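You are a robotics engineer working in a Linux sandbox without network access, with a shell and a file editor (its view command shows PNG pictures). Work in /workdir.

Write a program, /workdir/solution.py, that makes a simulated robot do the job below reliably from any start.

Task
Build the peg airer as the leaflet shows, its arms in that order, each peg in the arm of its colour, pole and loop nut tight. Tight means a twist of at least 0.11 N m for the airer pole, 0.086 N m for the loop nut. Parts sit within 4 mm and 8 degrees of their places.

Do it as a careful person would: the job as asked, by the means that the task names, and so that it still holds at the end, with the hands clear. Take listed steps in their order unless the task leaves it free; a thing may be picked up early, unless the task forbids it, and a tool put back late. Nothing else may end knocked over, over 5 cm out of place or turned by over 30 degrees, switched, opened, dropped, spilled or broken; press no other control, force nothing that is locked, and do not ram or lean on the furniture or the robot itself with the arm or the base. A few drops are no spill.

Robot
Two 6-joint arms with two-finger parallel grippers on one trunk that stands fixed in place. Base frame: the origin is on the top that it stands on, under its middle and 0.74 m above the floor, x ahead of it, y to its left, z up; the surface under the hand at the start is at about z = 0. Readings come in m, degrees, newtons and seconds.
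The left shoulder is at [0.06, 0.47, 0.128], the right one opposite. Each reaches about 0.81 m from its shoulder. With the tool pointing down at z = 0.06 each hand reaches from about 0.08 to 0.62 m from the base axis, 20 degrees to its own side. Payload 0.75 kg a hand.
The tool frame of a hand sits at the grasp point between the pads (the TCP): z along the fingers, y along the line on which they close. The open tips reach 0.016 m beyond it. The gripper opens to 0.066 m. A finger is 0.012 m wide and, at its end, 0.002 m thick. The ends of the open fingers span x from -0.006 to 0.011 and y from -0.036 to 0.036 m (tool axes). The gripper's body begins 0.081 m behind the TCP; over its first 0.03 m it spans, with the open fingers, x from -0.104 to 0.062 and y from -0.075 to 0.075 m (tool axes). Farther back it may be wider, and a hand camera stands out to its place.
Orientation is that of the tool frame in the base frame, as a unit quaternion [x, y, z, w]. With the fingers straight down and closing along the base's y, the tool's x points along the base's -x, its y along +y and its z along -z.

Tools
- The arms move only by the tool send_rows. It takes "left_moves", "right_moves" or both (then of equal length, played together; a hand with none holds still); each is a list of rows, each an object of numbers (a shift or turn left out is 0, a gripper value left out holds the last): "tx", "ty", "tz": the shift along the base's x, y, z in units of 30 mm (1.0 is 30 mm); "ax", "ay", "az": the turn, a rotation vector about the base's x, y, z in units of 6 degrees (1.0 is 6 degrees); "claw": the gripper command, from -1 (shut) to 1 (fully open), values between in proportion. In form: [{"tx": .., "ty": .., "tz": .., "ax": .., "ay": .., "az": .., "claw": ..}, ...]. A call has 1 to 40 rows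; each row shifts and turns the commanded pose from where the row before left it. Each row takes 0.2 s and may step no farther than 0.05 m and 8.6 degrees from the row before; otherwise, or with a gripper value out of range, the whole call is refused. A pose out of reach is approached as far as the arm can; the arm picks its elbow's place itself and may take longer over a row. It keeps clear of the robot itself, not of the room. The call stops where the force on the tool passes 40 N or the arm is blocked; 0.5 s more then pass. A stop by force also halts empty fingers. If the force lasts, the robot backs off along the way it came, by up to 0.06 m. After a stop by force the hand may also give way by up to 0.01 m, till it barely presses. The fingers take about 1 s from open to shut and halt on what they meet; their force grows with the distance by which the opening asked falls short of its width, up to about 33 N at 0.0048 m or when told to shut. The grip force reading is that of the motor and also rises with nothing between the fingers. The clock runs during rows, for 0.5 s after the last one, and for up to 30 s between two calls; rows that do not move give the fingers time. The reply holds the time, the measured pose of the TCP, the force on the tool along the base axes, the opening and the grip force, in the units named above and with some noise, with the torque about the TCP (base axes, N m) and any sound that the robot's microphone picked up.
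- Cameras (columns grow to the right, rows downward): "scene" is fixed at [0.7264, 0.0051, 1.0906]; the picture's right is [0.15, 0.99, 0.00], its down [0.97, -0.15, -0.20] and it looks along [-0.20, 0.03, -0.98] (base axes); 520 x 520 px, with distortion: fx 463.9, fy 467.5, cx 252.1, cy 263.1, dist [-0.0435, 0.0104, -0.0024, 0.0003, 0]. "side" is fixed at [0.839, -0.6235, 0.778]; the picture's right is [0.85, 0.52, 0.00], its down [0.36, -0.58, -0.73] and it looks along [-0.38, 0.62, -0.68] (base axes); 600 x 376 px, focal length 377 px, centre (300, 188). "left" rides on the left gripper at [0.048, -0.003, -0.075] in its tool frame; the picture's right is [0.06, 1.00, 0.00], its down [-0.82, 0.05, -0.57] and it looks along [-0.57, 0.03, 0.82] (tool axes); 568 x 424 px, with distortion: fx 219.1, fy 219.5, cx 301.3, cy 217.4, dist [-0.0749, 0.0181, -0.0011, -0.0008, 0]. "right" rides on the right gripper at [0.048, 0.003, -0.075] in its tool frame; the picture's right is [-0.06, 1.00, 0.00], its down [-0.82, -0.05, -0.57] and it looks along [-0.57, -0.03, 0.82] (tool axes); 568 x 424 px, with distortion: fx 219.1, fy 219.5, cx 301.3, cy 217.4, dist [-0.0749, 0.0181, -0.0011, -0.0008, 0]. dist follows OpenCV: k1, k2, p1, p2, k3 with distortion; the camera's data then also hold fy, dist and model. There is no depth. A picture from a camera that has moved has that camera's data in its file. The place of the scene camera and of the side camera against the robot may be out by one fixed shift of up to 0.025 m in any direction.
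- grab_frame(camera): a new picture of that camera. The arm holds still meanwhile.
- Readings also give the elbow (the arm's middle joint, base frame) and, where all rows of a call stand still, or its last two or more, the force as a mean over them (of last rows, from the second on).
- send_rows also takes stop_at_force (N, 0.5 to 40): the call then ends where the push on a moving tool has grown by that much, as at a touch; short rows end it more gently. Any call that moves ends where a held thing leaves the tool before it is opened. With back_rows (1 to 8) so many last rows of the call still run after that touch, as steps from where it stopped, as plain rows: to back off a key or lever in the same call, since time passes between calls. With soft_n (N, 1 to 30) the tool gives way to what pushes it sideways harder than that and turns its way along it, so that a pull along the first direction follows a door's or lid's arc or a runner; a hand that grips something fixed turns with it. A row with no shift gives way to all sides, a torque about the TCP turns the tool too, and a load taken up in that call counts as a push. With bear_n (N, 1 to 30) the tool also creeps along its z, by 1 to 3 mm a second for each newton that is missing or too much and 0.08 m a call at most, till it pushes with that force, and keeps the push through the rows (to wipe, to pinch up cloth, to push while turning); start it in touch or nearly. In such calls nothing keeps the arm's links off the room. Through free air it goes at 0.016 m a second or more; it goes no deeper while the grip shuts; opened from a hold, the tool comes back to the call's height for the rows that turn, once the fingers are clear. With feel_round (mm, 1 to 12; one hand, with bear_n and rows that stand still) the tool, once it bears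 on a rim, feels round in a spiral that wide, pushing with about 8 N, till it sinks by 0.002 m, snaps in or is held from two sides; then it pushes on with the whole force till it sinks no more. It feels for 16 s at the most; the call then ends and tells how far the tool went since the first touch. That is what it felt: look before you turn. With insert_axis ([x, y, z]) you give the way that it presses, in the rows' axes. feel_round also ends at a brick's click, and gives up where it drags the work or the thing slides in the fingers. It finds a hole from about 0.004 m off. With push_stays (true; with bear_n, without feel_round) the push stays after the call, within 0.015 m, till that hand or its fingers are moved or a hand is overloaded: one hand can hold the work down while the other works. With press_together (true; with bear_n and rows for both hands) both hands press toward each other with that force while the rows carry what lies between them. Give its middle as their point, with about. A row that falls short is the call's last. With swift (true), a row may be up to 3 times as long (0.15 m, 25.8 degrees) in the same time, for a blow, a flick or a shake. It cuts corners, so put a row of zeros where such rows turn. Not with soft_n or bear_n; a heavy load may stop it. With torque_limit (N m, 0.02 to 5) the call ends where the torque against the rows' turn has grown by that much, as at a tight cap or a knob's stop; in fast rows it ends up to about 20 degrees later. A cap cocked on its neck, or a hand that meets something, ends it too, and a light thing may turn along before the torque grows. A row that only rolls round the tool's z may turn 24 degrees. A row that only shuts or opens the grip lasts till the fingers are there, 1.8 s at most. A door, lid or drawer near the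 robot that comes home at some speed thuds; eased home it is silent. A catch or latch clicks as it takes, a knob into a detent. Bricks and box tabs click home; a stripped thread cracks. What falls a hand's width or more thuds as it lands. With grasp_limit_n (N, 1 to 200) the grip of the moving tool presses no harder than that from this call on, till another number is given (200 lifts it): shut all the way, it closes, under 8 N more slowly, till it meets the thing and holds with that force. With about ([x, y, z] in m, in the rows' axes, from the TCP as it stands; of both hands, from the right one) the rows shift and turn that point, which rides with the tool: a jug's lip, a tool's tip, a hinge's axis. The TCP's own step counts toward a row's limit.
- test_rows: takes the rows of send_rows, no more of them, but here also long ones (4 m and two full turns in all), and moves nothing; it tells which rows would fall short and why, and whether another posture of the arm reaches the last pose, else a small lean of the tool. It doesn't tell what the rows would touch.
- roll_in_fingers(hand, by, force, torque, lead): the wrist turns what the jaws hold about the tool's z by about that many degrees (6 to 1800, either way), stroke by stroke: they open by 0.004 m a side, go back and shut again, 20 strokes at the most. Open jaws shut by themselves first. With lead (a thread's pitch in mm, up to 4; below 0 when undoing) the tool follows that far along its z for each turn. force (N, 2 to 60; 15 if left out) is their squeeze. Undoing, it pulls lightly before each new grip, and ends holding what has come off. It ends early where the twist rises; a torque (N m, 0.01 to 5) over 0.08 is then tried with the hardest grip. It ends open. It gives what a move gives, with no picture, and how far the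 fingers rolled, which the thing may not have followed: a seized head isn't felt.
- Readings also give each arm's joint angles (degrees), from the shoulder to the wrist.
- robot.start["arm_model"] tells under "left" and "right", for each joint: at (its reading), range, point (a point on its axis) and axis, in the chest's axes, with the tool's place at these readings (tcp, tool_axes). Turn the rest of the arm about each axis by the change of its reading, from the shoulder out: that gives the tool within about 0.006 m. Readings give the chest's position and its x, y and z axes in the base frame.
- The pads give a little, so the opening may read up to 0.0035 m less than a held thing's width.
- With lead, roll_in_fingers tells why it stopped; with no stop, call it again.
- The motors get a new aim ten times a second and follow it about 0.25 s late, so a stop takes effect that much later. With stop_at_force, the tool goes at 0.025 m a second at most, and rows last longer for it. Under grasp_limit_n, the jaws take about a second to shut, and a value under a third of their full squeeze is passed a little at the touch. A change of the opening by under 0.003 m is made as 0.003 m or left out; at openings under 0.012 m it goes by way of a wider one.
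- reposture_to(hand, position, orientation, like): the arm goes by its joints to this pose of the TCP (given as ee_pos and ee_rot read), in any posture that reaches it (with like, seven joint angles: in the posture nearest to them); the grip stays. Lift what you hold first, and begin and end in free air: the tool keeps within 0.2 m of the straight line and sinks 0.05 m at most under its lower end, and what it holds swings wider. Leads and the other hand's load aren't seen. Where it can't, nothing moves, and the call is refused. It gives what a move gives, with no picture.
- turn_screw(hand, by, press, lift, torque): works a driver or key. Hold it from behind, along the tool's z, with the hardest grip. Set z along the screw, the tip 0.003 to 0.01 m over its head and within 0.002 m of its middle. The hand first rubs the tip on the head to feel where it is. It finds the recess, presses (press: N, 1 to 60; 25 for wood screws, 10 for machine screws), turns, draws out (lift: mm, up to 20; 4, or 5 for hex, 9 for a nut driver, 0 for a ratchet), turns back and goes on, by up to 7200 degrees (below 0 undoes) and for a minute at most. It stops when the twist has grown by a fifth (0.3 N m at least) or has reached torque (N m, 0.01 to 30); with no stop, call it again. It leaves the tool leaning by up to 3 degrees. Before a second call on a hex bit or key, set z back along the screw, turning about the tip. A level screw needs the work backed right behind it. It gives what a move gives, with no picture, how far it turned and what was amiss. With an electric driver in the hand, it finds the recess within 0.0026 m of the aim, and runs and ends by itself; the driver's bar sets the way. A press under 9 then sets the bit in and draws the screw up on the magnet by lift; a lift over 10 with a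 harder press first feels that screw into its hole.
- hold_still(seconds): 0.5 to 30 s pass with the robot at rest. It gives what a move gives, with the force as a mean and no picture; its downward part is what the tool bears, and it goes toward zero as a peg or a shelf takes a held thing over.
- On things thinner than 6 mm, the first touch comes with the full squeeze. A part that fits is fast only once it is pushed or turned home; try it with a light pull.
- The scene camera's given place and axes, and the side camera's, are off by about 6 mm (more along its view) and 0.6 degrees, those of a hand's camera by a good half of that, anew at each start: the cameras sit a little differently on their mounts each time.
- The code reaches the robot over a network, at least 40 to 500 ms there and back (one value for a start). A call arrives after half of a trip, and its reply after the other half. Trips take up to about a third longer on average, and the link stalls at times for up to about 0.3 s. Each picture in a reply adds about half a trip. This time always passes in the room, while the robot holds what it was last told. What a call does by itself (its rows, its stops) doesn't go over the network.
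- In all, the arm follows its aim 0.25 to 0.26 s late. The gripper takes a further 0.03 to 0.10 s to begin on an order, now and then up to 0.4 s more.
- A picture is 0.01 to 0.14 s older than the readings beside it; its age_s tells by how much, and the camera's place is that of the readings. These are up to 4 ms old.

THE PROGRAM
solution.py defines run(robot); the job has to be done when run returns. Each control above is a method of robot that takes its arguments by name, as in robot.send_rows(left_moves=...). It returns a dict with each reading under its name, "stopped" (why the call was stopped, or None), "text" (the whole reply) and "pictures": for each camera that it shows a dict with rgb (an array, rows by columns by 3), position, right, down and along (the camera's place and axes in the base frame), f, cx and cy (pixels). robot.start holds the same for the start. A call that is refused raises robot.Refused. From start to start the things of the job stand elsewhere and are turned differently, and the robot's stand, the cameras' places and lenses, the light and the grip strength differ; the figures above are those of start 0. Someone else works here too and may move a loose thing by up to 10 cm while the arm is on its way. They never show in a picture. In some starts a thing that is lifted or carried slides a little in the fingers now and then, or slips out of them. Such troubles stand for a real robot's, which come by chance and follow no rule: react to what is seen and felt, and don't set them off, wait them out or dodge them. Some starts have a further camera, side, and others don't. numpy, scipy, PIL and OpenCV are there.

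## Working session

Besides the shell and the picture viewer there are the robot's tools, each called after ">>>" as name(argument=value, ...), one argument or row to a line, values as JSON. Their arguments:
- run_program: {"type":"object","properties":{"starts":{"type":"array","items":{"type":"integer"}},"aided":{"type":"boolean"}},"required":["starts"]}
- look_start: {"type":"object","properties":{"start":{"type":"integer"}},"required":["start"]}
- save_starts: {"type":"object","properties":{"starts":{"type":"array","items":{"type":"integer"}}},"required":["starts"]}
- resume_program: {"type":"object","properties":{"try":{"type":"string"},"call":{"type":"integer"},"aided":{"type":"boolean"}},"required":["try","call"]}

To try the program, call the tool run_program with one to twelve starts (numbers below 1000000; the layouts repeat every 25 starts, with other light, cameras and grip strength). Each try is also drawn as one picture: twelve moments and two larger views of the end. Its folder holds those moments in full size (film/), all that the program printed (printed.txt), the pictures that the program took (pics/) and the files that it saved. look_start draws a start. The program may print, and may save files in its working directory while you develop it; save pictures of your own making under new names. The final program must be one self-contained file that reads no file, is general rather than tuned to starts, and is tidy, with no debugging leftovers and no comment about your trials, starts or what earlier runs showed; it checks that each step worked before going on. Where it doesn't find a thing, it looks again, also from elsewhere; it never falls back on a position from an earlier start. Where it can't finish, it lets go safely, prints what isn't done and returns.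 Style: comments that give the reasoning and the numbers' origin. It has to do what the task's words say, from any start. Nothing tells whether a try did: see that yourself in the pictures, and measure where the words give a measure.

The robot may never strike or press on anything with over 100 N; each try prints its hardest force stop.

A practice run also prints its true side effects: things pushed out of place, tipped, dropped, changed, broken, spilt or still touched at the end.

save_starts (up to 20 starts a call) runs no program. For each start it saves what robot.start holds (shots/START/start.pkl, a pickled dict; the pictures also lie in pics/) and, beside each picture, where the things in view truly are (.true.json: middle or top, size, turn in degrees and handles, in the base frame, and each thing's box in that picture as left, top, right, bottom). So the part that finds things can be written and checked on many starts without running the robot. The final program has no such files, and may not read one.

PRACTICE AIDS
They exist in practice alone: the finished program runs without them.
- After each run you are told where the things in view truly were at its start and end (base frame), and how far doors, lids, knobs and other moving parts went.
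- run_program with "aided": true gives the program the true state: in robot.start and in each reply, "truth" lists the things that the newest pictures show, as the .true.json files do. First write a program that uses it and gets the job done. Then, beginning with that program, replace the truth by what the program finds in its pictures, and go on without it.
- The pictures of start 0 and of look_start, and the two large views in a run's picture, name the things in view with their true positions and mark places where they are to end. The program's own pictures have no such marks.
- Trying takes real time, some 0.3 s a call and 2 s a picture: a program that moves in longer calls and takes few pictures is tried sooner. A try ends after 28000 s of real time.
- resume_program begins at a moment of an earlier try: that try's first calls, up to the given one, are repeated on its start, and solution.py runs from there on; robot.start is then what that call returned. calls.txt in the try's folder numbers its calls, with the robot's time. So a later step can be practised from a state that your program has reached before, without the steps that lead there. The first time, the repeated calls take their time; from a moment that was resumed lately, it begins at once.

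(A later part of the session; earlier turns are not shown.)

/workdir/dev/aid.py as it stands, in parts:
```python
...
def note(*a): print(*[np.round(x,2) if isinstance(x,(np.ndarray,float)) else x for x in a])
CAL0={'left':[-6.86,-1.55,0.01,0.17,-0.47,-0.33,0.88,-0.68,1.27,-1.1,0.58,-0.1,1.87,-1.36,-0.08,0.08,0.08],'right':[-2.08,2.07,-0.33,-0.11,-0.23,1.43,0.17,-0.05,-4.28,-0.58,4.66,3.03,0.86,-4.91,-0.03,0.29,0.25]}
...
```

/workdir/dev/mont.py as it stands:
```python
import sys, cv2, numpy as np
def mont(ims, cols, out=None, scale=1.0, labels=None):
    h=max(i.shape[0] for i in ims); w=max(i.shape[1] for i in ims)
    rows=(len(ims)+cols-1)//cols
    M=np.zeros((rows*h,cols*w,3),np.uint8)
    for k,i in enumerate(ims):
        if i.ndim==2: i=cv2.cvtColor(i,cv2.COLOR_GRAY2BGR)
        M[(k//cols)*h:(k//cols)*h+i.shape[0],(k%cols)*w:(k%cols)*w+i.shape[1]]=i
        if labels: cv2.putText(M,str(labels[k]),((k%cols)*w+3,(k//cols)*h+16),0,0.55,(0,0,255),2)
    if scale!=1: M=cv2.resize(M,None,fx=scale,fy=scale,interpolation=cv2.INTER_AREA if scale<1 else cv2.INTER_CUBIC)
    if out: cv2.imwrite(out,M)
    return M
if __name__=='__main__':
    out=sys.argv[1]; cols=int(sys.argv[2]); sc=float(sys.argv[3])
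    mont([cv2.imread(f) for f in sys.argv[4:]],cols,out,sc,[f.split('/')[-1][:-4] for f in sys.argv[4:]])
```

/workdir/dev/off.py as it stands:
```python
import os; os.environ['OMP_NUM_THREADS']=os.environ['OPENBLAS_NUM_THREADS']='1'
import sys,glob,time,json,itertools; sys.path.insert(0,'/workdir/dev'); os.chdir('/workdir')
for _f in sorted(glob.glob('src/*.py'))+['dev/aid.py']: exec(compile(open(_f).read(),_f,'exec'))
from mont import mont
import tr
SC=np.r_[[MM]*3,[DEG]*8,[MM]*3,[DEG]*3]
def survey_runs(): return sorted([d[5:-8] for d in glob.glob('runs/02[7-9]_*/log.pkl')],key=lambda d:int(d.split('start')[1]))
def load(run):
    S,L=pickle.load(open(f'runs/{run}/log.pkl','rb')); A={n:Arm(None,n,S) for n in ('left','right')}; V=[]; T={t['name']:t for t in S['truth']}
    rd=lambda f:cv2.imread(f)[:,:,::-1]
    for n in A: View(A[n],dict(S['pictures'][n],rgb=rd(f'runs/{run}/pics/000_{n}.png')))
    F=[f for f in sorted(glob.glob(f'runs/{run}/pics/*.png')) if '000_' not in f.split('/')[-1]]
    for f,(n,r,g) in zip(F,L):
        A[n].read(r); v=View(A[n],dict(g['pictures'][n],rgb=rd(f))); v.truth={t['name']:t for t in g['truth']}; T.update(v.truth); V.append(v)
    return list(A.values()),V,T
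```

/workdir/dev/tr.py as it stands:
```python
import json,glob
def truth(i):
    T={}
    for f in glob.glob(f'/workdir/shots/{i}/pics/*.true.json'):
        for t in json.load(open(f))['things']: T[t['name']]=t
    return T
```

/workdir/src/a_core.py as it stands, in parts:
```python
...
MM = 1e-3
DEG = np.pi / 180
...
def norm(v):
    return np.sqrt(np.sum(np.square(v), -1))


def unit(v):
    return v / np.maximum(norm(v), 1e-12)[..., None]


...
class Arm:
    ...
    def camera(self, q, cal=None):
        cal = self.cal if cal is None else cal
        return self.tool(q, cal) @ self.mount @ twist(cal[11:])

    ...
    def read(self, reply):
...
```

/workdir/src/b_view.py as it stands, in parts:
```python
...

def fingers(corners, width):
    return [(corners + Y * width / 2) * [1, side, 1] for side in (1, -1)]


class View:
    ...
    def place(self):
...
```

View /workdir/v/a.png

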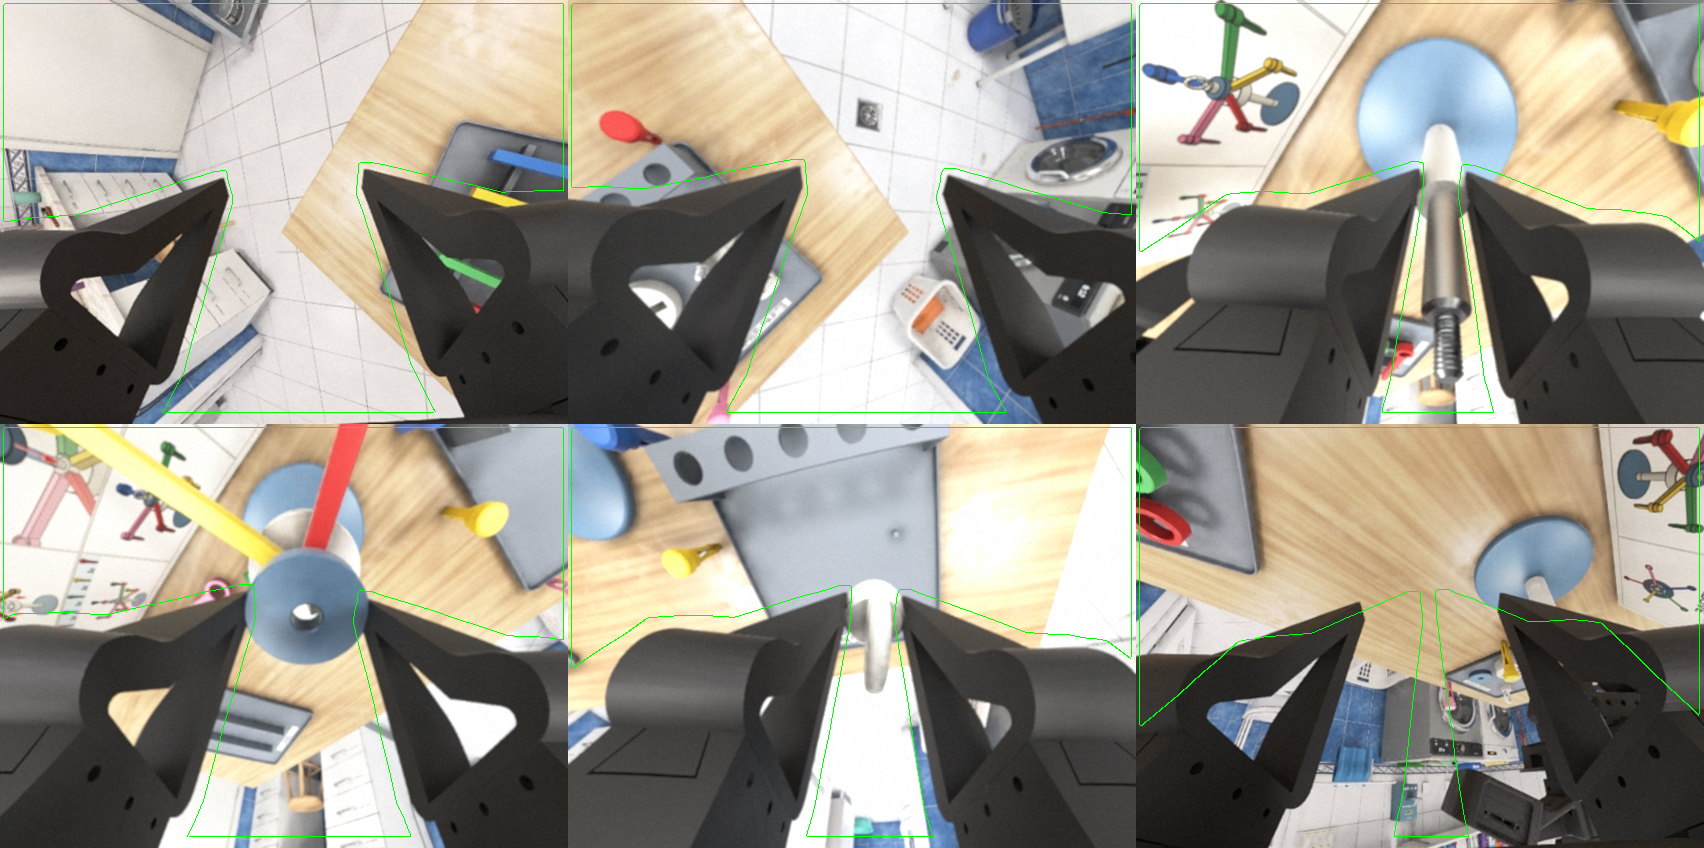

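```bash
cd /workdir && python3 - <<'E'
s=open('/workdir/src/b_view.py').read()
a=s.index('BLADE ='); b=s.index('def fingers')
s=s[:a]+'''BLADE = np.array([(8, 0.5, 16.5), (8, 3, 16.5), (-1, 0.5, 16), (-1, 3, 16), (20, 7, -37), (20, 22, -37),
                  (-28, 7, -54), (-28, 22, -54), (-25, 8, -70), (20, 8, -70)]) * MM
KNUCKLE = np.array([(x, y, z) for x, z in ((12, -33), (20, -37), (23, -44), (22, -70), (0, -70)) for y in (8, 33)]) * MM


'''+s[b:]
open('/workdir/src/b_view.py','w').write(s)
E
cat > src/c_calib.py <<'E'


# ---------------------------------------------------------------- self-calibration

CAL_SPREAD = np.r_[np.full(3, 5 * MM), np.array([0.5, 0.5, 1, 1, 1, 3, 2, 3]) * DEG, np.full(3, 4 * MM), np.full(3, 0.35 * DEG)]


def matched_rays(views):
    sift, found = cv2.SIFT_create(1200, contrastThreshold=0.012), []
    for view in views:
        points, marks = sift.detectAndCompute(cv2.cvtColor(view.rgb, cv2.COLOR_RGB2GRAY), view.clear)
        found.append((view.rays([p.pt for p in points] - np.array(0.25)), np.sqrt(marks / marks.sum(1, keepdims=True))))
    which, rays = [], []
    for i, j in itertools.combinations(range(len(views)), 2):
        gap = 1 - found[i][1] @ found[j][1].T
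        best, nearest = gap.argmin(1), np.partition(gap, 1, axis=1)
        sure = (nearest[:, 0] < 0.6 * nearest[:, 1]) & (gap.argmin(0)[best] == np.arange(len(best)))
        which += [(i, j)] * sure.sum()
        rays.append(np.stack([found[i][0][sure], found[j][0][best[sure]]], 1))
    return np.array(which), np.concatenate(rays)


def calibrate(arms, views, M=None):
    which, rays = M or matched_rays(views)
    spread = np.tile(CAL_SPREAD, 2)

    def meet(x):
        cal = dict(zip(arms, (x * spread).reshape(2, -1)))
        T = np.array([view.arm.camera(view.q, cal[view.arm]) for view in views])
        a, b = np.einsum('nkij,nkj->kni', T[which, :3, :3], rays)
        start, end = T[which.T, :3, 3]
        base = end - start
        skew = np.sum(base * np.cross(a, b), 1) / np.hypot(norm(np.cross(base, a)), norm(np.cross(base, b)))
        on_top = start + a * (start[:, 2] / np.maximum(-a[:, 2], 0.1))[:, None]
        off_top = np.sum(unit(on_top - end) * unit(np.cross(b, np.cross(base, b))), 1) / np.sqrt(2)
        across = np.cross(a, b)
        depth = np.sum(np.cross(base, b) * across, 1) / np.maximum(np.sum(across ** 2, 1), 1e-9)
        return np.r_[skew, off_top] * views[0].focal[0], start + a * depth[:, None], depth, norm(across)

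    x = np.zeros(len(spread))
    for scale in (12, 8, 6, 4, 3, 2, 1.5, 1, 1, 1, 0.7, 0.7, 0.7, 0.5, 0.5, 0.5, 0.5, 0.5):
        miss, points, depth, parallax = meet(x)
        n = len(points)
        weight = (depth > 0.1) / (1 + (miss[:n] / scale / 2) ** 2) ** 2
        flat = np.zeros(n)
        if scale <= 1:
            good = (weight > 0.5) & (parallax > 0.15) & (abs(points[:, 2]) < 0.03)
            flat = weight * good * lowest_plane(points, good)
        weight = np.r_[weight, flat]
        J = np.array([meet(x + step)[0] - miss for step in np.eye(len(x)) * 1e-3]).T / 1e-3
        x -= np.linalg.solve(J.T @ (J * weight[:, None]) + np.eye(len(x)) * (2*scale) ** 2, J.T @ (weight * miss) + x * (2*scale) ** 2)
    for arm, cal in zip(arms, (x * spread).reshape(2, -1)):
        arm.cal = cal
    for view in views:
        view.place()
    note('matches', n, (weight[:n] > 0.5).sum(), (flat > 0.3).sum(), np.median(abs(miss[:n])))
    return points[(weight[:n] > 0.5) & (parallax > 0.15)]


def lowest_plane(points, good):
    P = points[good]
    three = P[np.random.default_rng(0).integers(len(P), size=(400, 3))]
    normals = unit(np.cross(three[:, 1] - three[:, 0], three[:, 2] - three[:, 0]))
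    near = 1 / (1 + ((points @ normals.T - np.sum(normals * three[:, 0], 1)) / (1.5 * MM)) ** 2) ** 2
    return near[:, np.argmax(near[good].sum(0) * (abs(normals[:, 2]) > 0.998))]
E
sed -i '1i import itertools\n' src/a_core.py
cat > /tmp/f.py <<'E'
exec(open('/workdir/dev/off.py').read())
ims=[]
for run in survey_runs():
    A,V,T=load(run); t=time.time(); M=matched_rays(V); t1=time.time(); P=calibrate(A,V,M); print(run,t1-t,time.time()-t1)
    for a in A: print((a.cal/SC).round(2))
    im=np.full((450,750,3),255,np.uint8)
    for p in P[(abs(P[:,2])<.3)]:
        c=cv2.applyColorMap(np.uint8([[np.clip(128+p[2]/.006*128,0,255)]]),cv2.COLORMAP_JET)[0,0].tolist() if abs(p[2])<.008 else (0,0,0)
        cv2.circle(im,(int(375+p[1]*550),int(20+p[0]*550)),2,c,-1)
    ims.append(im)
print(np.array(CAL0['left'])); print(np.array(CAL0['right']))
mont(ims,2,'v/a.png')
E
python3 /tmp/f.py
```

```text
matches 8083 3182 209 5.5
027_start0 4.074306488037109 4.76801609992981
[ 0.54 -1.59 -0.41 -0.16 -0.12 -0.77  0.83 -0.63  1.26 -1.12  0.58  0.1   1.9  -0.14 -0.1   0.08  0.06]
[-0.54  1.59  4.83 -0.44  0.16  1.12  0.34 -0.23 -4.25 -0.48  4.68  3.08  1.43 -5.68  0.01  0.28  0.25]
matches 7750 3401 454 1.39
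027_start25 3.6646625995635986 5.327056169509888
[ 0.63 -2.39 -0.52 -0.15 -0.08 -0.73  0.86 -0.66  1.19 -1.1   0.17  2.1  -4.33 -2.03  0.02  0.27  0.18]
[-0.63  2.4   3.33 -0.37  0.28  1.14  0.23 -0.13 -4.37 -0.48  4.6  -2.71  0.63 -0.73 -0.12  0.07  0.14]
matches 8133 3274 254 4.38
027_start102 3.1732006072998047 3.922049045562744
[-1.04 -0.45  1.32  0.18  0.04 -0.67 -0.03  0.19  1.55 -0.21 -2.28  1.39  0.95  1.98 -0.17  0.03 -0.03]
[ 1.04  0.45  0.92 -0.02 -0.42 -0.01  0.41  0.21 -0.17  1.06 -0.41 -3.71 -1.49  0.21  0.   -0.28 -0.17]
matches 7815 3226 395 4.49
027_start103 3.7667155265808105 4.540665149688721
[-0.4  -1.13  0.44  0.06  0.22 -0.53 -0.16  0.09  1.5   0.31 -1.71 -1.03  0.57 -7.11 -0.5  -0.28 -0.22]
[ 0.4   1.13 -0.62 -0.14  0.61  0.27 -0.62  0.03 -1.1   0.97 -1.48 -3.65 -0.13  5.91 -0.35 -0.14 -0.09]
[-6.86 -1.55  0.01  0.17 -0.47 -0.33  0.88 -0.68  1.27 -1.1   0.58 -0.1   1.87 -1.36 -0.08  0.08  0.08]
[-2.08  2.07 -0.33 -0.11 -0.23  1.43  0.17 -0.05 -4.28 -0.58  4.66  3.03  0.86 -4.91 -0.03  0.29  0.25]
```

View /workdir/v/a.png

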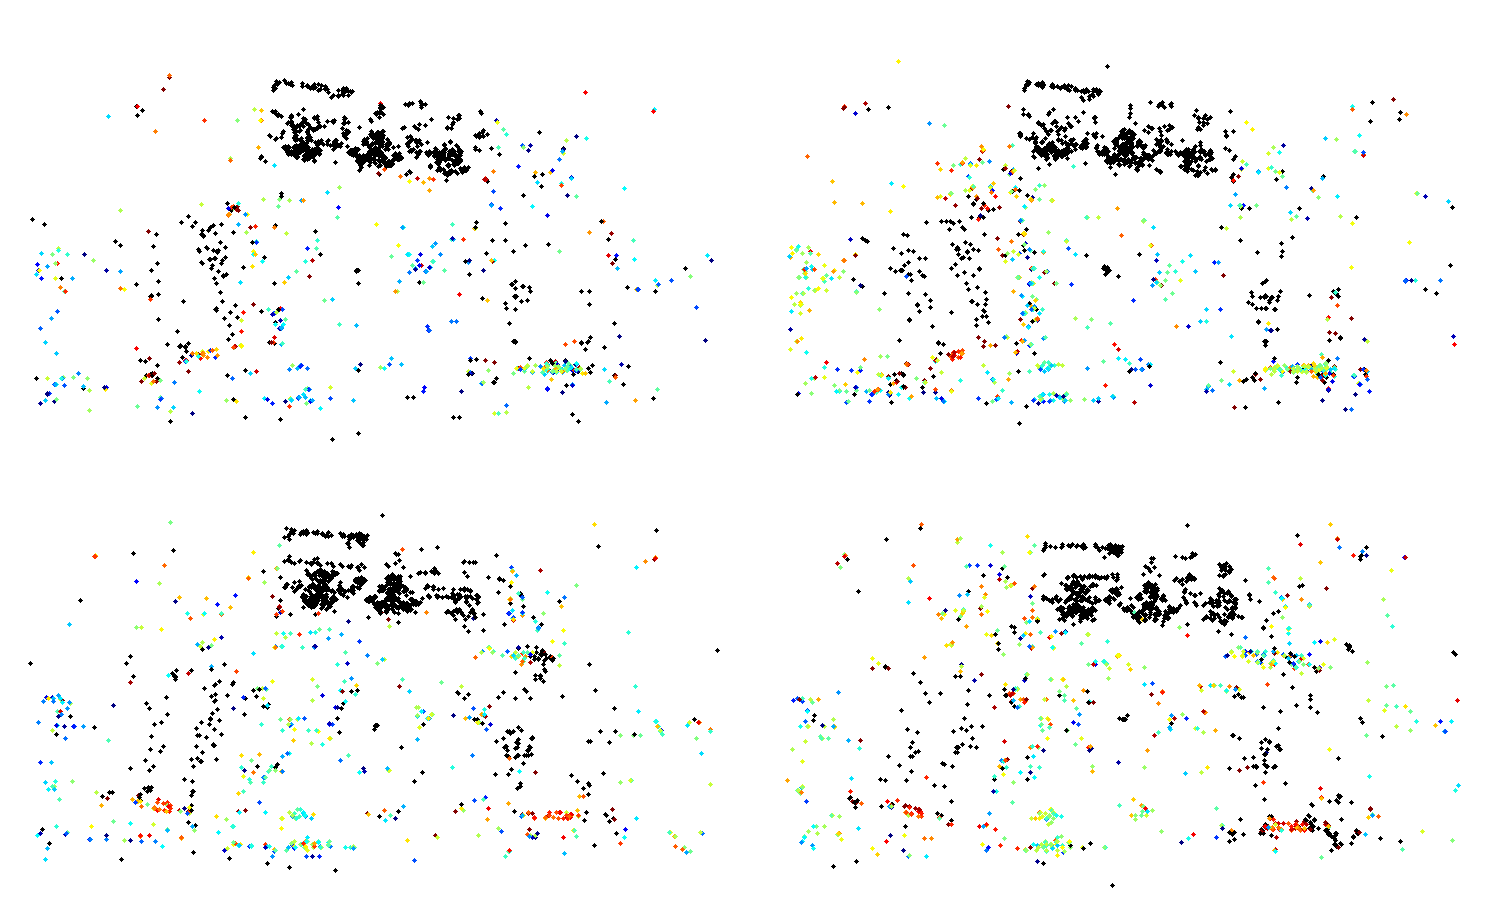

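>>> run_program(
  starts=[106,107,108,109,110,111,113,114,117,121,123,124],
  aided=true,
)

```text
start 106: the program ran to its end; ended at 98 s after 50 calls; force stops 0; side effects: none; picture: runs/028_start106/film.png
truly, at the start (base frame, m): airer foot middle [0.439, -0.037, 0.016], turned 84.0 degrees; airer hub middle [0.498, 0.21, 0.023], turned 90.0 degrees; red airer arm middle [0.556, -0.423, 0.022], turned 74.0 degrees; red swivel peg middle [0.566, 0.112, 0.038], turned 78.0 degrees; yellow airer arm middle [0.426, -0.386, 0.022], turned 74.0 degrees; yellow swivel peg middle [0.415, 0.143, 0.038], turned 30.0 degrees; green airer arm middle [0.513, -0.411, 0.022], turned 74.0 degrees; green swivel peg middle [0.666, 0.347, 0.038], turned -111.0 degrees; blue airer arm middle [0.383, -0.374, 0.022], turned 74.0 degrees; blue swivel peg middle [0.349, 0.125, 0.038], turned 66.0 degrees; pink airer arm middle [0.469, -0.398, 0.022], turned 74.0 degrees; pink swivel peg middle [0.665, 0.294, 0.038], turned 43.0 degrees; clamp disc middle [0.58, 0.21, 0.01], turned 90.0 degrees; airer pole middle [0.495, 0.34, 0.08], turned 90.0 degrees; loop nut middle [0.58, 0.33, 0.029], turned 90.0 degrees; airer leaflet middle [0.187, -0.066, 0.133], turned 92.0 degrees
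truly, at the end (base frame, m): airer foot middle [0.439, -0.037, 0.016], turned 84.0 degrees; airer hub middle [0.498, 0.21, 0.023], turned 90.0 degrees; red airer arm middle [0.556, -0.423, 0.022], turned 74.0 degrees; red swivel peg middle [0.566, 0.112, 0.038], turned 78.0 degrees; yellow airer arm middle [0.426, -0.386, 0.022], turned 74.0 degrees; yellow swivel peg middle [0.415, 0.143, 0.038], turned 30.0 degrees; green airer arm middle [0.513, -0.411, 0.022], turned 74.0 degrees; green swivel peg middle [0.666, 0.347, 0.038], turned -111.0 degrees; blue airer arm middle [0.383, -0.374, 0.022], turned 74.0 degrees; blue swivel peg middle [0.349, 0.125, 0.038], turned 66.0 degrees; pink airer arm middle [0.469, -0.398, 0.022], turned 74.0 degrees; pink swivel peg middle [0.665, 0.294, 0.038], turned 43.0 degrees; clamp disc middle [0.58, 0.21, 0.01], turned 90.0 degrees; airer pole middle [0.495, 0.34, 0.08], turned 90.0 degrees; loop nut middle [0.58, 0.33, 0.029], turned 90.0 degrees; airer arm tray middle [0.48, -0.405, 0.012], turned 74.0 degrees
97.9

start 107: the program ran to its end; ended at 108 s after 50 calls; force stops 0; side effects: none; picture: runs/028_start107/film.png
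truly, at the start (base frame, m): airer foot middle [0.493, -0.019, 0.016], turned 97.0 degrees; airer hub middle [0.507, 0.251, 0.023], turned 92.0 degrees; red airer arm middle [0.58, -0.33, 0.022], turned 75.0 degrees; red swivel peg middle [0.43, 0.501, 0.038], turned -171.0 degrees; yellow airer arm middle [0.45, -0.295, 0.022], turned 75.0 degrees; yellow swivel peg middle [0.376, 0.287, 0.038], turned 93.0 degrees; green airer arm middle [0.537, -0.318, 0.022], turned 75.0 degrees; green swivel peg middle [0.415, 0.308, 0.048], turned -74.0 degrees; blue airer arm middle [0.406, -0.284, 0.022], turned 75.0 degrees; blue swivel peg middle [0.377, 0.48, 0.038], turned -25.0 degrees; pink airer arm middle [0.493, -0.307, 0.022], turned 75.0 degrees; pink swivel peg middle [0.499, 0.468, 0.038], turned 110.0 degrees; clamp disc middle [0.59, 0.254, 0.01], turned 92.0 degrees; airer pole middle [0.499, 0.381, 0.08], turned 92.0 degrees; loop nut middle [0.584, 0.374, 0.029], turned 92.0 degrees; airer leaflet middle [0.166, -0.053, 0.133], turned 88.0 degrees
truly, at the end (base frame, m): airer foot middle [0.493, -0.019, 0.016], turned 97.0 degrees; airer hub middle [0.507, 0.251, 0.023], turned 92.0 degrees; red airer arm middle [0.58, -0.33, 0.022], turned 75.0 degrees; red swivel peg middle [0.43, 0.501, 0.038], turned -171.0 degrees; yellow airer arm middle [0.45, -0.295, 0.022], turned 75.0 degrees; yellow swivel peg middle [0.376, 0.287, 0.038], turned 93.0 degrees; green airer arm middle [0.537, -0.318, 0.022], turned 75.0 degrees; green swivel peg middle [0.415, 0.308, 0.048], turned -74.0 degrees; blue airer arm middle [0.406, -0.284, 0.022], turned 75.0 degrees; blue swivel peg middle [0.377, 0.48, 0.038], turned -25.0 degrees; pink airer arm middle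 [0.493, -0.307, 0.022], turned 75.0 degrees; pink swivel peg middle [0.499, 0.468, 0.038], turned 110.0 degrees; clamp disc middle [0.59, 0.254, 0.01], turned 92.0 degrees; airer pole middle [0.499, 0.381, 0.08], turned 92.0 degrees; loop nut middle [0.584, 0.374, 0.029], turned 92.0 degrees; airer parts tray middle [0.517, 0.311, 0.037], turned 92.0 degrees
107.2

start 108: the program ran to its end; ended at 103 s after 50 calls; force stops 0; side effects: none; picture: runs/028_start108/film.png
truly, at the start (base frame, m): airer foot middle [0.483, 0.073, 0.016], turned 101.0 degrees; airer hub middle [0.525, 0.312, 0.023], turned 96.0 degrees; red airer arm middle [0.578, -0.298, 0.022], turned 83.0 degrees; red swivel peg middle [0.316, 0.436, 0.038], turned -58.0 degrees; yellow airer arm middle [0.444, -0.28, 0.022], turned 83.0 degrees; yellow swivel peg middle [0.388, 0.277, 0.038], turned 142.0 degrees; green airer arm middle [0.533, -0.292, 0.022], turned 83.0 degrees; green swivel peg middle [0.336, 0.366, 0.038], turned 108.0 degrees; blue airer arm middle [0.399, -0.274, 0.022], turned 83.0 degrees; blue swivel peg middle [0.625, 0.383, 0.013], turned -77.0 degrees; pink airer arm middle [0.489, -0.286, 0.022], turned 83.0 degrees; pink swivel peg middle [0.516, 0.245, 0.038], turned 14.0 degrees; clamp disc middle [0.607, 0.32, 0.01], turned 96.0 degrees; airer pole middle [0.51, 0.441, 0.08], turned 96.0 degrees; loop nut middle [0.596, 0.439, 0.029], turned 96.0 degrees; airer leaflet middle [0.216, 0.083, 0.133], turned 95.0 degrees
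truly, at the end (base frame, m): airer foot middle [0.483, 0.073, 0.016], turned 101.0 degrees; airer hub middle [0.525, 0.312, 0.023], turned 96.0 degrees; red airer arm middle [0.578, -0.298, 0.022], turned 83.0 degrees; red swivel peg middle [0.316, 0.436, 0.038], turned -58.0 degrees; yellow airer arm middle [0.444, -0.28, 0.022], turned 83.0 degrees; yellow swivel peg middle [0.388, 0.277, 0.038], turned 142.0 degrees; green airer arm middle [0.533, -0.292, 0.022], turned 83.0 degrees; green swivel peg middle [0.336, 0.366, 0.038], turned 108.0 degrees; blue airer arm middle [0.399, -0.274, 0.022], turned 83.0 degrees; blue swivel peg middle [0.625, 0.383, 0.013], turned -77.0 degrees; pink airer arm middle [0.489, -0.286, 0.022], turned 83.0 degrees; pink swivel peg middle [0.516, 0.245, 0.038], turned 14.0 degrees; clamp disc middle [0.607, 0.32, 0.01], turned 96.0 degrees; airer pole middle [0.51, 0.441, 0.08], turned 96.0 degrees; loop nut middle [0.596, 0.439, 0.029], turned 96.0 degrees; airer parts tray middle [0.532, 0.373, 0.037], turned 96.0 degrees
102.1

start 109: the program ran to its end; ended at 91 s after 50 calls; force stops 0; side effects: none; picture: runs/028_start109/film.png
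truly, at the start (base frame, m): airer foot middle [0.445, 0.025, 0.016], turned 120.0 degrees; airer hub middle [0.52, 0.258, 0.023], turned 95.0 degrees; red airer arm middle [0.59, -0.293, 0.022], turned 89.0 degrees; red swivel peg middle [0.487, 0.179, 0.038], turned 48.0 degrees; yellow airer arm middle [0.455, -0.29, 0.022], turned 89.0 degrees; yellow swivel peg middle [0.356, 0.245, 0.038], turned 168.0 degrees; green airer arm middle [0.545, -0.292, 0.022], turned 89.0 degrees; green swivel peg middle [0.451, 0.126, 0.01], turned -45.0 degrees; blue airer arm middle [0.41, -0.289, 0.022], turned 89.0 degrees; blue swivel peg middle [0.657, 0.139, 0.038], turned -165.0 degrees; pink airer arm middle [0.5, -0.291, 0.022], turned 89.0 degrees; pink swivel peg middle [0.349, 0.305, 0.038], turned -88.0 degrees; clamp disc middle [0.602, 0.265, 0.01], turned 95.0 degrees; airer pole middle [0.506, 0.387, 0.08], turned 95.0 degrees; loop nut middle [0.591, 0.385, 0.029], turned 95.0 degrees; airer leaflet middle [0.194, -0.039, 0.133], turned 88.0 degrees
truly, at the end (base frame, m): airer foot middle [0.445, 0.025, 0.016], turned 120.0 degrees; airer hub middle [0.52, 0.258, 0.023], turned 95.0 degrees; red airer arm middle [0.59, -0.293, 0.022], turned 89.0 degrees; red swivel peg middle [0.487, 0.179, 0.038], turned 48.0 degrees; yellow airer arm middle [0.455, -0.29, 0.022], turned 89.0 degrees; yellow swivel peg middle [0.356, 0.245, 0.038], turned 168.0 degrees; green airer arm middle [0.545, -0.292, 0.022], turned 89.0 degrees; green swivel peg middle [0.451, 0.126, 0.01], turned -45.0 degrees; blue airer arm middle [0.41, -0.289, 0.022], turned 89.0 degrees; blue swivel peg middle [0.657, 0.139, 0.038], turned -165.0 degrees; pink airer arm middle [0.5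, -0.291, 0.022], turned 89.0 degrees; pink swivel peg middle [0.349, 0.305, 0.038], turned -88.0 degrees; clamp disc middle [0.602, 0.265, 0.01], turned 95.0 degrees; airer pole middle [0.506, 0.387, 0.08], turned 95.0 degrees; loop nut middle [0.591, 0.385, 0.029], turned 95.0 degrees; airer parts tray middle [0.527, 0.319, 0.037], turned 95.0 degrees
90.7

start 110: the program ran to its end; ended at 102 s after 50 calls; force stops 0; side effects: none; picture: runs/028_start110/film.png
truly, at the start (base frame, m): airer foot middle [0.48, 0.041, 0.016], turned 60.0 degrees; airer hub middle [0.52, 0.255, 0.023], turned 93.0 degrees; red airer arm middle [0.585, -0.32, 0.022], turned 80.0 degrees; red swivel peg middle [0.435, 0.443, 0.038], turned 151.0 degrees; yellow airer arm middle [0.453, -0.296, 0.022], turned 80.0 degrees; yellow swivel peg middle [0.65, 0.109, 0.038], turned -103.0 degrees; green airer arm middle [0.541, -0.312, 0.022], turned 80.0 degrees; green swivel peg middle [0.31, 0.427, 0.038], turned 104.0 degrees; blue airer arm middle [0.408, -0.288, 0.022], turned 80.0 degrees; blue swivel peg middle [0.349, 0.311, 0.038], turned -12.0 degrees; pink airer arm middle [0.497, -0.304, 0.022], turned 80.0 degrees; pink swivel peg middle [0.595, 0.2, 0.017], turned -140.0 degrees; clamp disc middle [0.602, 0.26, 0.01], turned 93.0 degrees; airer pole middle [0.509, 0.385, 0.08], turned 93.0 degrees; loop nut middle [0.595, 0.38, 0.029], turned 93.0 degrees; airer leaflet middle [0.176, 0.007, 0.133], turned 90.0 degrees
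truly, at the end (base frame, m): airer foot middle [0.48, 0.041, 0.016], turned 60.0 degrees; airer hub middle [0.52, 0.255, 0.023], turned 93.0 degrees; red airer arm middle [0.585, -0.32, 0.022], turned 80.0 degrees; red swivel peg middle [0.435, 0.443, 0.038], turned 151.0 degrees; yellow airer arm middle [0.453, -0.296, 0.022], turned 80.0 degrees; yellow swivel peg middle [0.65, 0.109, 0.038], turned -103.0 degrees; green airer arm middle [0.541, -0.312, 0.022], turned 80.0 degrees; green swivel peg middle [0.31, 0.427, 0.038], turned 104.0 degrees; blue airer arm middle [0.408, -0.288, 0.022], turned 80.0 degrees; blue swivel peg middle [0.349, 0.311, 0.038], turned -12.0 degrees; pink airer arm middle [0.497, -0.304, 0.022], turned 80.0 degrees; pink swivel peg middle [0.595, 0.2, 0.017], turned -140.0 degrees; clamp disc middle [0.602, 0.26, 0.01], turned 93.0 degrees; airer pole middle [0.509, 0.385, 0.08], turned 93.0 degrees; loop nut middle [0.595, 0.38, 0.029], turned 93.0 degrees; airer parts tray middle [0.528, 0.316, 0.037], turned 93.0 degrees
101.6

start 111: the program ran to its end; ended at 98 s after 50 calls; force stops 0; side effects: none; picture: runs/028_start111/film.png
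truly, at the start (base frame, m): airer foot middle [0.467, -0.015, 0.016], turned 80.0 degrees; airer hub middle [0.498, 0.26, 0.023], turned 90.0 degrees; red airer arm middle [0.557, -0.379, 0.022], turned 73.0 degrees; red swivel peg middle [0.376, 0.143, 0.038], turned 118.0 degrees; yellow airer arm middle [0.428, -0.34, 0.022], turned 73.0 degrees; yellow swivel peg middle [0.599, 0.156, 0.038], turned -158.0 degrees; green airer arm middle [0.514, -0.366, 0.022], turned 73.0 degrees; green swivel peg middle [0.683, 0.206, 0.038], turned 10.0 degrees; blue airer arm middle [0.384, -0.327, 0.022], turned 73.0 degrees; blue swivel peg middle [0.603, 0.47, 0.038], turned -52.0 degrees; pink airer arm middle [0.471, -0.353, 0.022], turned 73.0 degrees; pink swivel peg middle [0.667, 0.247, 0.009], turned -112.0 degrees; clamp disc middle [0.58, 0.26, 0.01], turned 90.0 degrees; airer pole middle [0.495, 0.39, 0.08], turned 90.0 degrees; loop nut middle [0.58, 0.38, 0.029], turned 90.0 degrees; airer arm tray middle [0.481, -0.36, 0.012], turned 73.0 degrees
truly, at the end (base frame, m): airer foot middle [0.467, -0.015, 0.016], turned 80.0 degrees; airer hub middle [0.498, 0.26, 0.023], turned 90.0 degrees; red airer arm middle [0.557, -0.379, 0.022], turned 73.0 degrees; red swivel peg middle [0.376, 0.143, 0.038], turned 118.0 degrees; yellow airer arm middle [0.428, -0.34, 0.022], turned 73.0 degrees; yellow swivel peg middle [0.599, 0.156, 0.038], turned -158.0 degrees; green airer arm middle [0.514, -0.366, 0.022], turned 73.0 degrees; green swivel peg middle [0.683, 0.206, 0.038], turned 10.0 degrees; blue airer arm middle [0.384, -0.327, 0.022], turned 73.0 degrees; blue swivel peg middle [0.603, 0.47, 0.038], turned -52.0 degrees; pink airer arm middle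 [0.471, -0.353, 0.022], turned 73.0 degrees; pink swivel peg middle [0.667, 0.247, 0.009], turned -112.0 degrees; clamp disc middle [0.58, 0.26, 0.01], turned 90.0 degrees; airer pole middle [0.495, 0.39, 0.08], turned 90.0 degrees; loop nut middle [0.58, 0.38, 0.029], turned 90.0 degrees; airer arm tray middle [0.481, -0.36, 0.012], turned 73.0 degrees
97.6

start 113: the program ran to its end; ended at 90 s after 50 calls; force stops 0; side effects: none; picture: runs/028_start113/film.png
truly, at the start (base frame, m): airer foot middle [0.472, 0.005, 0.016], turned 115.0 degrees; airer hub middle [0.516, 0.253, 0.023], turned 84.0 degrees; red airer arm middle [0.566, -0.306, 0.022], turned 93.0 degrees; red swivel peg middle [0.661, 0.386, 0.017], turned -42.0 degrees; yellow airer arm middle [0.431, -0.312, 0.022], turned 93.0 degrees; yellow swivel peg middle [0.675, 0.277, 0.038], turned 22.0 degrees; green airer arm middle [0.521, -0.308, 0.022], turned 93.0 degrees; green swivel peg middle [0.325, 0.438, 0.038], turned 157.0 degrees; blue airer arm middle [0.386, -0.314, 0.022], turned 93.0 degrees; blue swivel peg middle [0.484, 0.434, 0.017], turned 16.0 degrees; pink airer arm middle [0.476, -0.31, 0.022], turned 93.0 degrees; pink swivel peg middle [0.377, 0.21, 0.038], turned -43.0 degrees; clamp disc middle [0.597, 0.244, 0.01], turned 84.0 degrees; airer pole middle [0.527, 0.383, 0.08], turned 84.0 degrees; loop nut middle [0.611, 0.363, 0.029], turned 84.0 degrees; airer leaflet middle [0.181, 0.029, 0.133], turned 91.0 degrees
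truly, at the end (base frame, m): airer foot middle [0.472, 0.005, 0.016], turned 115.0 degrees; airer hub middle [0.516, 0.253, 0.023], turned 84.0 degrees; red airer arm middle [0.566, -0.306, 0.022], turned 93.0 degrees; red swivel peg middle [0.661, 0.386, 0.017], turned -42.0 degrees; yellow airer arm middle [0.431, -0.312, 0.022], turned 93.0 degrees; yellow swivel peg middle [0.675, 0.277, 0.038], turned 22.0 degrees; green airer arm middle [0.521, -0.308, 0.022], turned 93.0 degrees; green swivel peg middle [0.325, 0.438, 0.038], turned 157.0 degrees; blue airer arm middle [0.386, -0.314, 0.022], turned 93.0 degrees; blue swivel peg middle [0.484, 0.434, 0.017], turned 16.0 degrees; pink airer arm middle [0.476, -0.31, 0.022], turned 93.0 degrees; pink swivel peg middle [0.377, 0.21, 0.038], turned -43.0 degrees; clamp disc middle [0.597, 0.244, 0.01], turned 84.0 degrees; airer pole middle [0.527, 0.383, 0.08], turned 84.0 degrees; loop nut middle [0.611, 0.363, 0.029], turned 84.0 degrees; airer arm tray middle [0.488, -0.313, 0.012], turned 93.0 degrees
89.2

start 114: the program ran to its end; ended at 97 s after 50 calls; force stops 0; side effects: none; picture: runs/028_start114/film.png
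truly, at the start (base frame, m): airer foot middle [0.484, 0.069, 0.016], turned 95.0 degrees; airer hub middle [0.498, 0.31, 0.023], turned 90.0 degrees; red airer arm middle [0.574, -0.27, 0.022], turned 90.0 degrees; red swivel peg middle [0.329, 0.414, 0.038], turned -119.0 degrees; yellow airer arm middle [0.439, -0.271, 0.022], turned 90.0 degrees; yellow swivel peg middle [0.678, 0.187, 0.009], turned 128.0 degrees; green airer arm middle [0.529, -0.27, 0.022], turned 90.0 degrees; green swivel peg middle [0.318, 0.495, 0.038], turned -62.0 degrees; blue airer arm middle [0.394, -0.271, 0.022], turned 90.0 degrees; blue swivel peg middle [0.686, 0.32, 0.038], turned 151.0 degrees; pink airer arm middle [0.484, -0.27, 0.022], turned 90.0 degrees; pink swivel peg middle [0.478, 0.222, 0.038], turned -7.0 degrees; clamp disc middle [0.58, 0.31, 0.01], turned 90.0 degrees; airer pole middle [0.495, 0.44, 0.08], turned 90.0 degrees; loop nut middle [0.58, 0.43, 0.029], turned 90.0 degrees; airer leaflet middle [0.201, 0.087, 0.133], turned 85.0 degrees
truly, at the end (base frame, m): airer foot middle [0.484, 0.069, 0.016], turned 95.0 degrees; airer hub middle [0.498, 0.31, 0.023], turned 90.0 degrees; red airer arm middle [0.574, -0.27, 0.022], turned 90.0 degrees; red swivel peg middle [0.329, 0.414, 0.038], turned -119.0 degrees; yellow airer arm middle [0.439, -0.271, 0.022], turned 90.0 degrees; yellow swivel peg middle [0.678, 0.187, 0.009], turned 128.0 degrees; green airer arm middle [0.529, -0.27, 0.022], turned 90.0 degrees; green swivel peg middle [0.318, 0.495, 0.038], turned -62.0 degrees; blue airer arm middle [0.394, -0.271, 0.022], turned 90.0 degrees; blue swivel peg middle [0.686, 0.32, 0.038], turned 151.0 degrees; pink airer arm middle [0.484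, -0.27, 0.022], turned 90.0 degrees; pink swivel peg middle [0.478, 0.222, 0.038], turned -7.0 degrees; clamp disc middle [0.58, 0.31, 0.01], turned 90.0 degrees; airer pole middle [0.495, 0.44, 0.08], turned 90.0 degrees; loop nut middle [0.58, 0.43, 0.029], turned 90.0 degrees; airer parts tray middle [0.51, 0.37, 0.037], turned 90.0 degrees
96.3

start 117: the program ran to its end; ended at 90 s after 50 calls; force stops 0; side effects: none; picture: runs/028_start117/film.png
truly, at the start (base frame, m): airer foot middle [0.463, 0.016, 0.016], turned 93.0 degrees; airer hub middle [0.52, 0.302, 0.023], turned 90.0 degrees; red airer arm middle [0.57, -0.291, 0.022], turned 82.0 degrees; red swivel peg middle [0.662, 0.412, 0.017], turned 115.0 degrees; yellow airer arm middle [0.437, -0.272, 0.022], turned 82.0 degrees; yellow swivel peg middle [0.349, 0.218, 0.038], turned -176.0 degrees; green airer arm middle [0.526, -0.284, 0.022], turned 82.0 degrees; green swivel peg middle [0.663, 0.365, 0.017], turned 120.0 degrees; blue airer arm middle [0.392, -0.265, 0.022], turned 82.0 degrees; blue swivel peg middle [0.415, 0.499, 0.038], turned -16.0 degrees; pink airer arm middle [0.481, -0.278, 0.022], turned 82.0 degrees; pink swivel peg middle [0.42, 0.234, 0.038], turned -25.0 degrees; clamp disc middle [0.602, 0.302, 0.01], turned 90.0 degrees; airer pole middle [0.518, 0.432, 0.08], turned 90.0 degrees; loop nut middle [0.602, 0.422, 0.029], turned 90.0 degrees; airer leaflet middle [0.182, 0.089, 0.133], turned 96.0 degrees
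truly, at the end (base frame, m): airer foot middle [0.463, 0.016, 0.016], turned 93.0 degrees; airer hub middle [0.52, 0.302, 0.023], turned 90.0 degrees; red airer arm middle [0.57, -0.291, 0.022], turned 82.0 degrees; red swivel peg middle [0.662, 0.412, 0.017], turned 115.0 degrees; yellow airer arm middle [0.437, -0.272, 0.022], turned 82.0 degrees; yellow swivel peg middle [0.349, 0.218, 0.038], turned -176.0 degrees; green airer arm middle [0.526, -0.284, 0.022], turned 82.0 degrees; green swivel peg middle [0.663, 0.365, 0.017], turned 120.0 degrees; blue airer arm middle [0.392, -0.265, 0.022], turned 82.0 degrees; blue swivel peg middle [0.415, 0.499, 0.038], turned -16.0 degrees; pink airer arm middle [0.481, -0.278, 0.022], turned 82.0 degrees; pink swivel peg middle [0.42, 0.234, 0.038], turned -25.0 degrees; clamp disc middle [0.602, 0.302, 0.01], turned 90.0 degrees; airer pole middle [0.518, 0.432, 0.08], turned 90.0 degrees; loop nut middle [0.602, 0.422, 0.029], turned 90.0 degrees; airer parts tray middle [0.532, 0.362, 0.037], turned 90.0 degrees
90.0

start 121: the program ran to its end; ended at 94 s after 50 calls; force stops 0; side effects: none; picture: runs/028_start121/film.png
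truly, at the start (base frame, m): airer foot middle [0.415, -0.037, 0.016], turned 78.0 degrees; airer hub middle [0.459, 0.214, 0.023], turned 89.0 degrees; red airer arm middle [0.526, -0.356, 0.022], turned 84.0 degrees; red swivel peg middle [0.321, 0.334, 0.038], turned -78.0 degrees; yellow airer arm middle [0.392, -0.343, 0.022], turned 84.0 degrees; yellow swivel peg middle [0.446, 0.125, 0.038], turned 16.0 degrees; green airer arm middle [0.482, -0.352, 0.022], turned 84.0 degrees; green swivel peg middle [0.304, 0.101, 0.038], turned 82.0 degrees; blue airer arm middle [0.347, -0.338, 0.022], turned 84.0 degrees; blue swivel peg middle [0.304, 0.39, 0.038], turned 159.0 degrees; pink airer arm middle [0.437, -0.347, 0.022], turned 84.0 degrees; pink swivel peg middle [0.573, 0.282, 0.013], turned -48.0 degrees; clamp disc middle [0.541, 0.213, 0.01], turned 89.0 degrees; airer pole middle [0.459, 0.344, 0.08], turned 89.0 degrees; loop nut middle [0.544, 0.333, 0.029], turned 89.0 degrees; airer leaflet middle [0.167, -0.007, 0.133], turned 91.0 degrees
truly, at the end (base frame, m): airer foot middle [0.415, -0.037, 0.016], turned 78.0 degrees; airer hub middle [0.459, 0.214, 0.023], turned 89.0 degrees; red airer arm middle [0.526, -0.356, 0.022], turned 84.0 degrees; red swivel peg middle [0.321, 0.334, 0.038], turned -78.0 degrees; yellow airer arm middle [0.392, -0.343, 0.022], turned 84.0 degrees; yellow swivel peg middle [0.446, 0.125, 0.038], turned 16.0 degrees; green airer arm middle [0.482, -0.352, 0.022], turned 84.0 degrees; green swivel peg middle [0.304, 0.101, 0.038], turned 82.0 degrees; blue airer arm middle [0.347, -0.338, 0.022], turned 84.0 degrees; blue swivel peg middle [0.304, 0.39, 0.038], turned 159.0 degrees; pink airer arm middle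 [0.437, -0.347, 0.022], turned 84.0 degrees; pink swivel peg middle [0.573, 0.282, 0.013], turned -48.0 degrees; clamp disc middle [0.541, 0.213, 0.01], turned 89.0 degrees; airer pole middle [0.459, 0.344, 0.08], turned 89.0 degrees; loop nut middle [0.544, 0.333, 0.029], turned 89.0 degrees; airer arm tray middle [0.448, -0.352, 0.012], turned 84.0 degrees
93.3

start 123: the program ran to its end; ended at 97 s after 50 calls; force stops 0; side effects: none; picture: runs/028_start123/film.png
truly, at the start (base frame, m): airer foot middle [0.464, -0.042, 0.016], turned 73.0 degrees; airer hub middle [0.485, 0.253, 0.023], turned 92.0 degrees; red airer arm middle [0.589, -0.304, 0.022], turned 84.0 degrees; red swivel peg middle [0.629, 0.152, 0.038], turned 157.0 degrees; yellow airer arm middle [0.455, -0.29, 0.022], turned 84.0 degrees; yellow swivel peg middle [0.319, 0.192, 0.038], turned -110.0 degrees; green airer arm middle [0.544, -0.3, 0.022], turned 84.0 degrees; green swivel peg middle [0.669, 0.224, 0.038], turned -38.0 degrees; blue airer arm middle [0.41, -0.286, 0.022], turned 84.0 degrees; blue swivel peg middle [0.339, 0.444, 0.038], turned -91.0 degrees; pink airer arm middle [0.5, -0.295, 0.022], turned 84.0 degrees; pink swivel peg middle [0.434, 0.446, 0.017], turned -78.0 degrees; clamp disc middle [0.567, 0.257, 0.01], turned 92.0 degrees; airer pole middle [0.477, 0.383, 0.08], turned 92.0 degrees; loop nut middle [0.562, 0.377, 0.029], turned 92.0 degrees; airer leaflet middle [0.172, 0.035, 0.133], turned 86.0 degrees
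truly, at the end (base frame, m): airer foot middle [0.464, -0.042, 0.016], turned 73.0 degrees; airer hub middle [0.485, 0.253, 0.023], turned 92.0 degrees; red airer arm middle [0.589, -0.304, 0.022], turned 84.0 degrees; red swivel peg middle [0.629, 0.152, 0.038], turned 157.0 degrees; yellow airer arm middle [0.455, -0.29, 0.022], turned 84.0 degrees; yellow swivel peg middle [0.319, 0.192, 0.038], turned -110.0 degrees; green airer arm middle [0.544, -0.3, 0.022], turned 84.0 degrees; green swivel peg middle [0.669, 0.224, 0.038], turned -38.0 degrees; blue airer arm middle [0.41, -0.286, 0.022], turned 84.0 degrees; blue swivel peg middle [0.339, 0.444, 0.038], turned -91.0 degrees; pink airer arm middle [0.5, -0.295, 0.022], turned 84.0 degrees; pink swivel peg middle [0.434, 0.446, 0.017], turned -78.0 degrees; clamp disc middle [0.567, 0.257, 0.01], turned 92.0 degrees; airer pole middle [0.477, 0.383, 0.08], turned 92.0 degrees; loop nut middle [0.562, 0.377, 0.029], turned 92.0 degrees; airer parts tray middle [0.494, 0.314, 0.037], turned 92.0 degrees
96.3

start 124: the program ran to its end; ended at 97 s after 50 calls; force stops 0; side effects: none; picture: runs/028_start124/film.png
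truly, at the start (base frame, m): airer foot middle [0.463, -0.027, 0.016], turned 97.0 degrees; airer hub middle [0.471, 0.254, 0.023], turned 92.0 degrees; red airer arm middle [0.579, -0.286, 0.022], turned 98.0 degrees; red swivel peg middle [0.667, 0.29, 0.038], turned -66.0 degrees; yellow airer arm middle [0.445, -0.305, 0.022], turned 98.0 degrees; yellow swivel peg middle [0.531, 0.445, 0.038], turned 57.0 degrees; green airer arm middle [0.534, -0.292, 0.022], turned 98.0 degrees; green swivel peg middle [0.331, 0.426, 0.038], turned -4.0 degrees; blue airer arm middle [0.4, -0.312, 0.022], turned 98.0 degrees; blue swivel peg middle [0.596, 0.368, 0.017], turned 54.0 degrees; pink airer arm middle [0.49, -0.299, 0.022], turned 98.0 degrees; pink swivel peg middle [0.539, 0.186, 0.038], turned -98.0 degrees; clamp disc middle [0.554, 0.257, 0.01], turned 92.0 degrees; airer pole middle [0.464, 0.384, 0.08], turned 92.0 degrees; loop nut middle [0.55, 0.377, 0.029], turned 92.0 degrees; airer leaflet middle [0.191, 0.051, 0.133], turned 96.0 degrees
truly, at the end (base frame, m): airer foot middle [0.463, -0.027, 0.016], turned 97.0 degrees; airer hub middle [0.471, 0.254, 0.023], turned 92.0 degrees; red airer arm middle [0.579, -0.286, 0.022], turned 98.0 degrees; red swivel peg middle [0.667, 0.29, 0.038], turned -66.0 degrees; yellow airer arm middle [0.445, -0.305, 0.022], turned 98.0 degrees; yellow swivel peg middle [0.531, 0.445, 0.038], turned 57.0 degrees; green airer arm middle [0.534, -0.292, 0.022], turned 98.0 degrees; green swivel peg middle [0.331, 0.426, 0.038], turned -4.0 degrees; blue airer arm middle [0.4, -0.312, 0.022], turned 98.0 degrees; blue swivel peg middle [0.596, 0.368, 0.017], turned 54.0 degrees; pink airer arm middle [0.49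, -0.299, 0.022], turned 98.0 degrees; pink swivel peg middle [0.539, 0.186, 0.038], turned -98.0 degrees; clamp disc middle [0.554, 0.257, 0.01], turned 92.0 degrees; airer pole middle [0.464, 0.384, 0.08], turned 92.0 degrees; loop nut middle [0.55, 0.377, 0.029], turned 92.0 degrees; airer parts tray middle [0.482, 0.315, 0.037], turned 92.0 degrees
96.4
```

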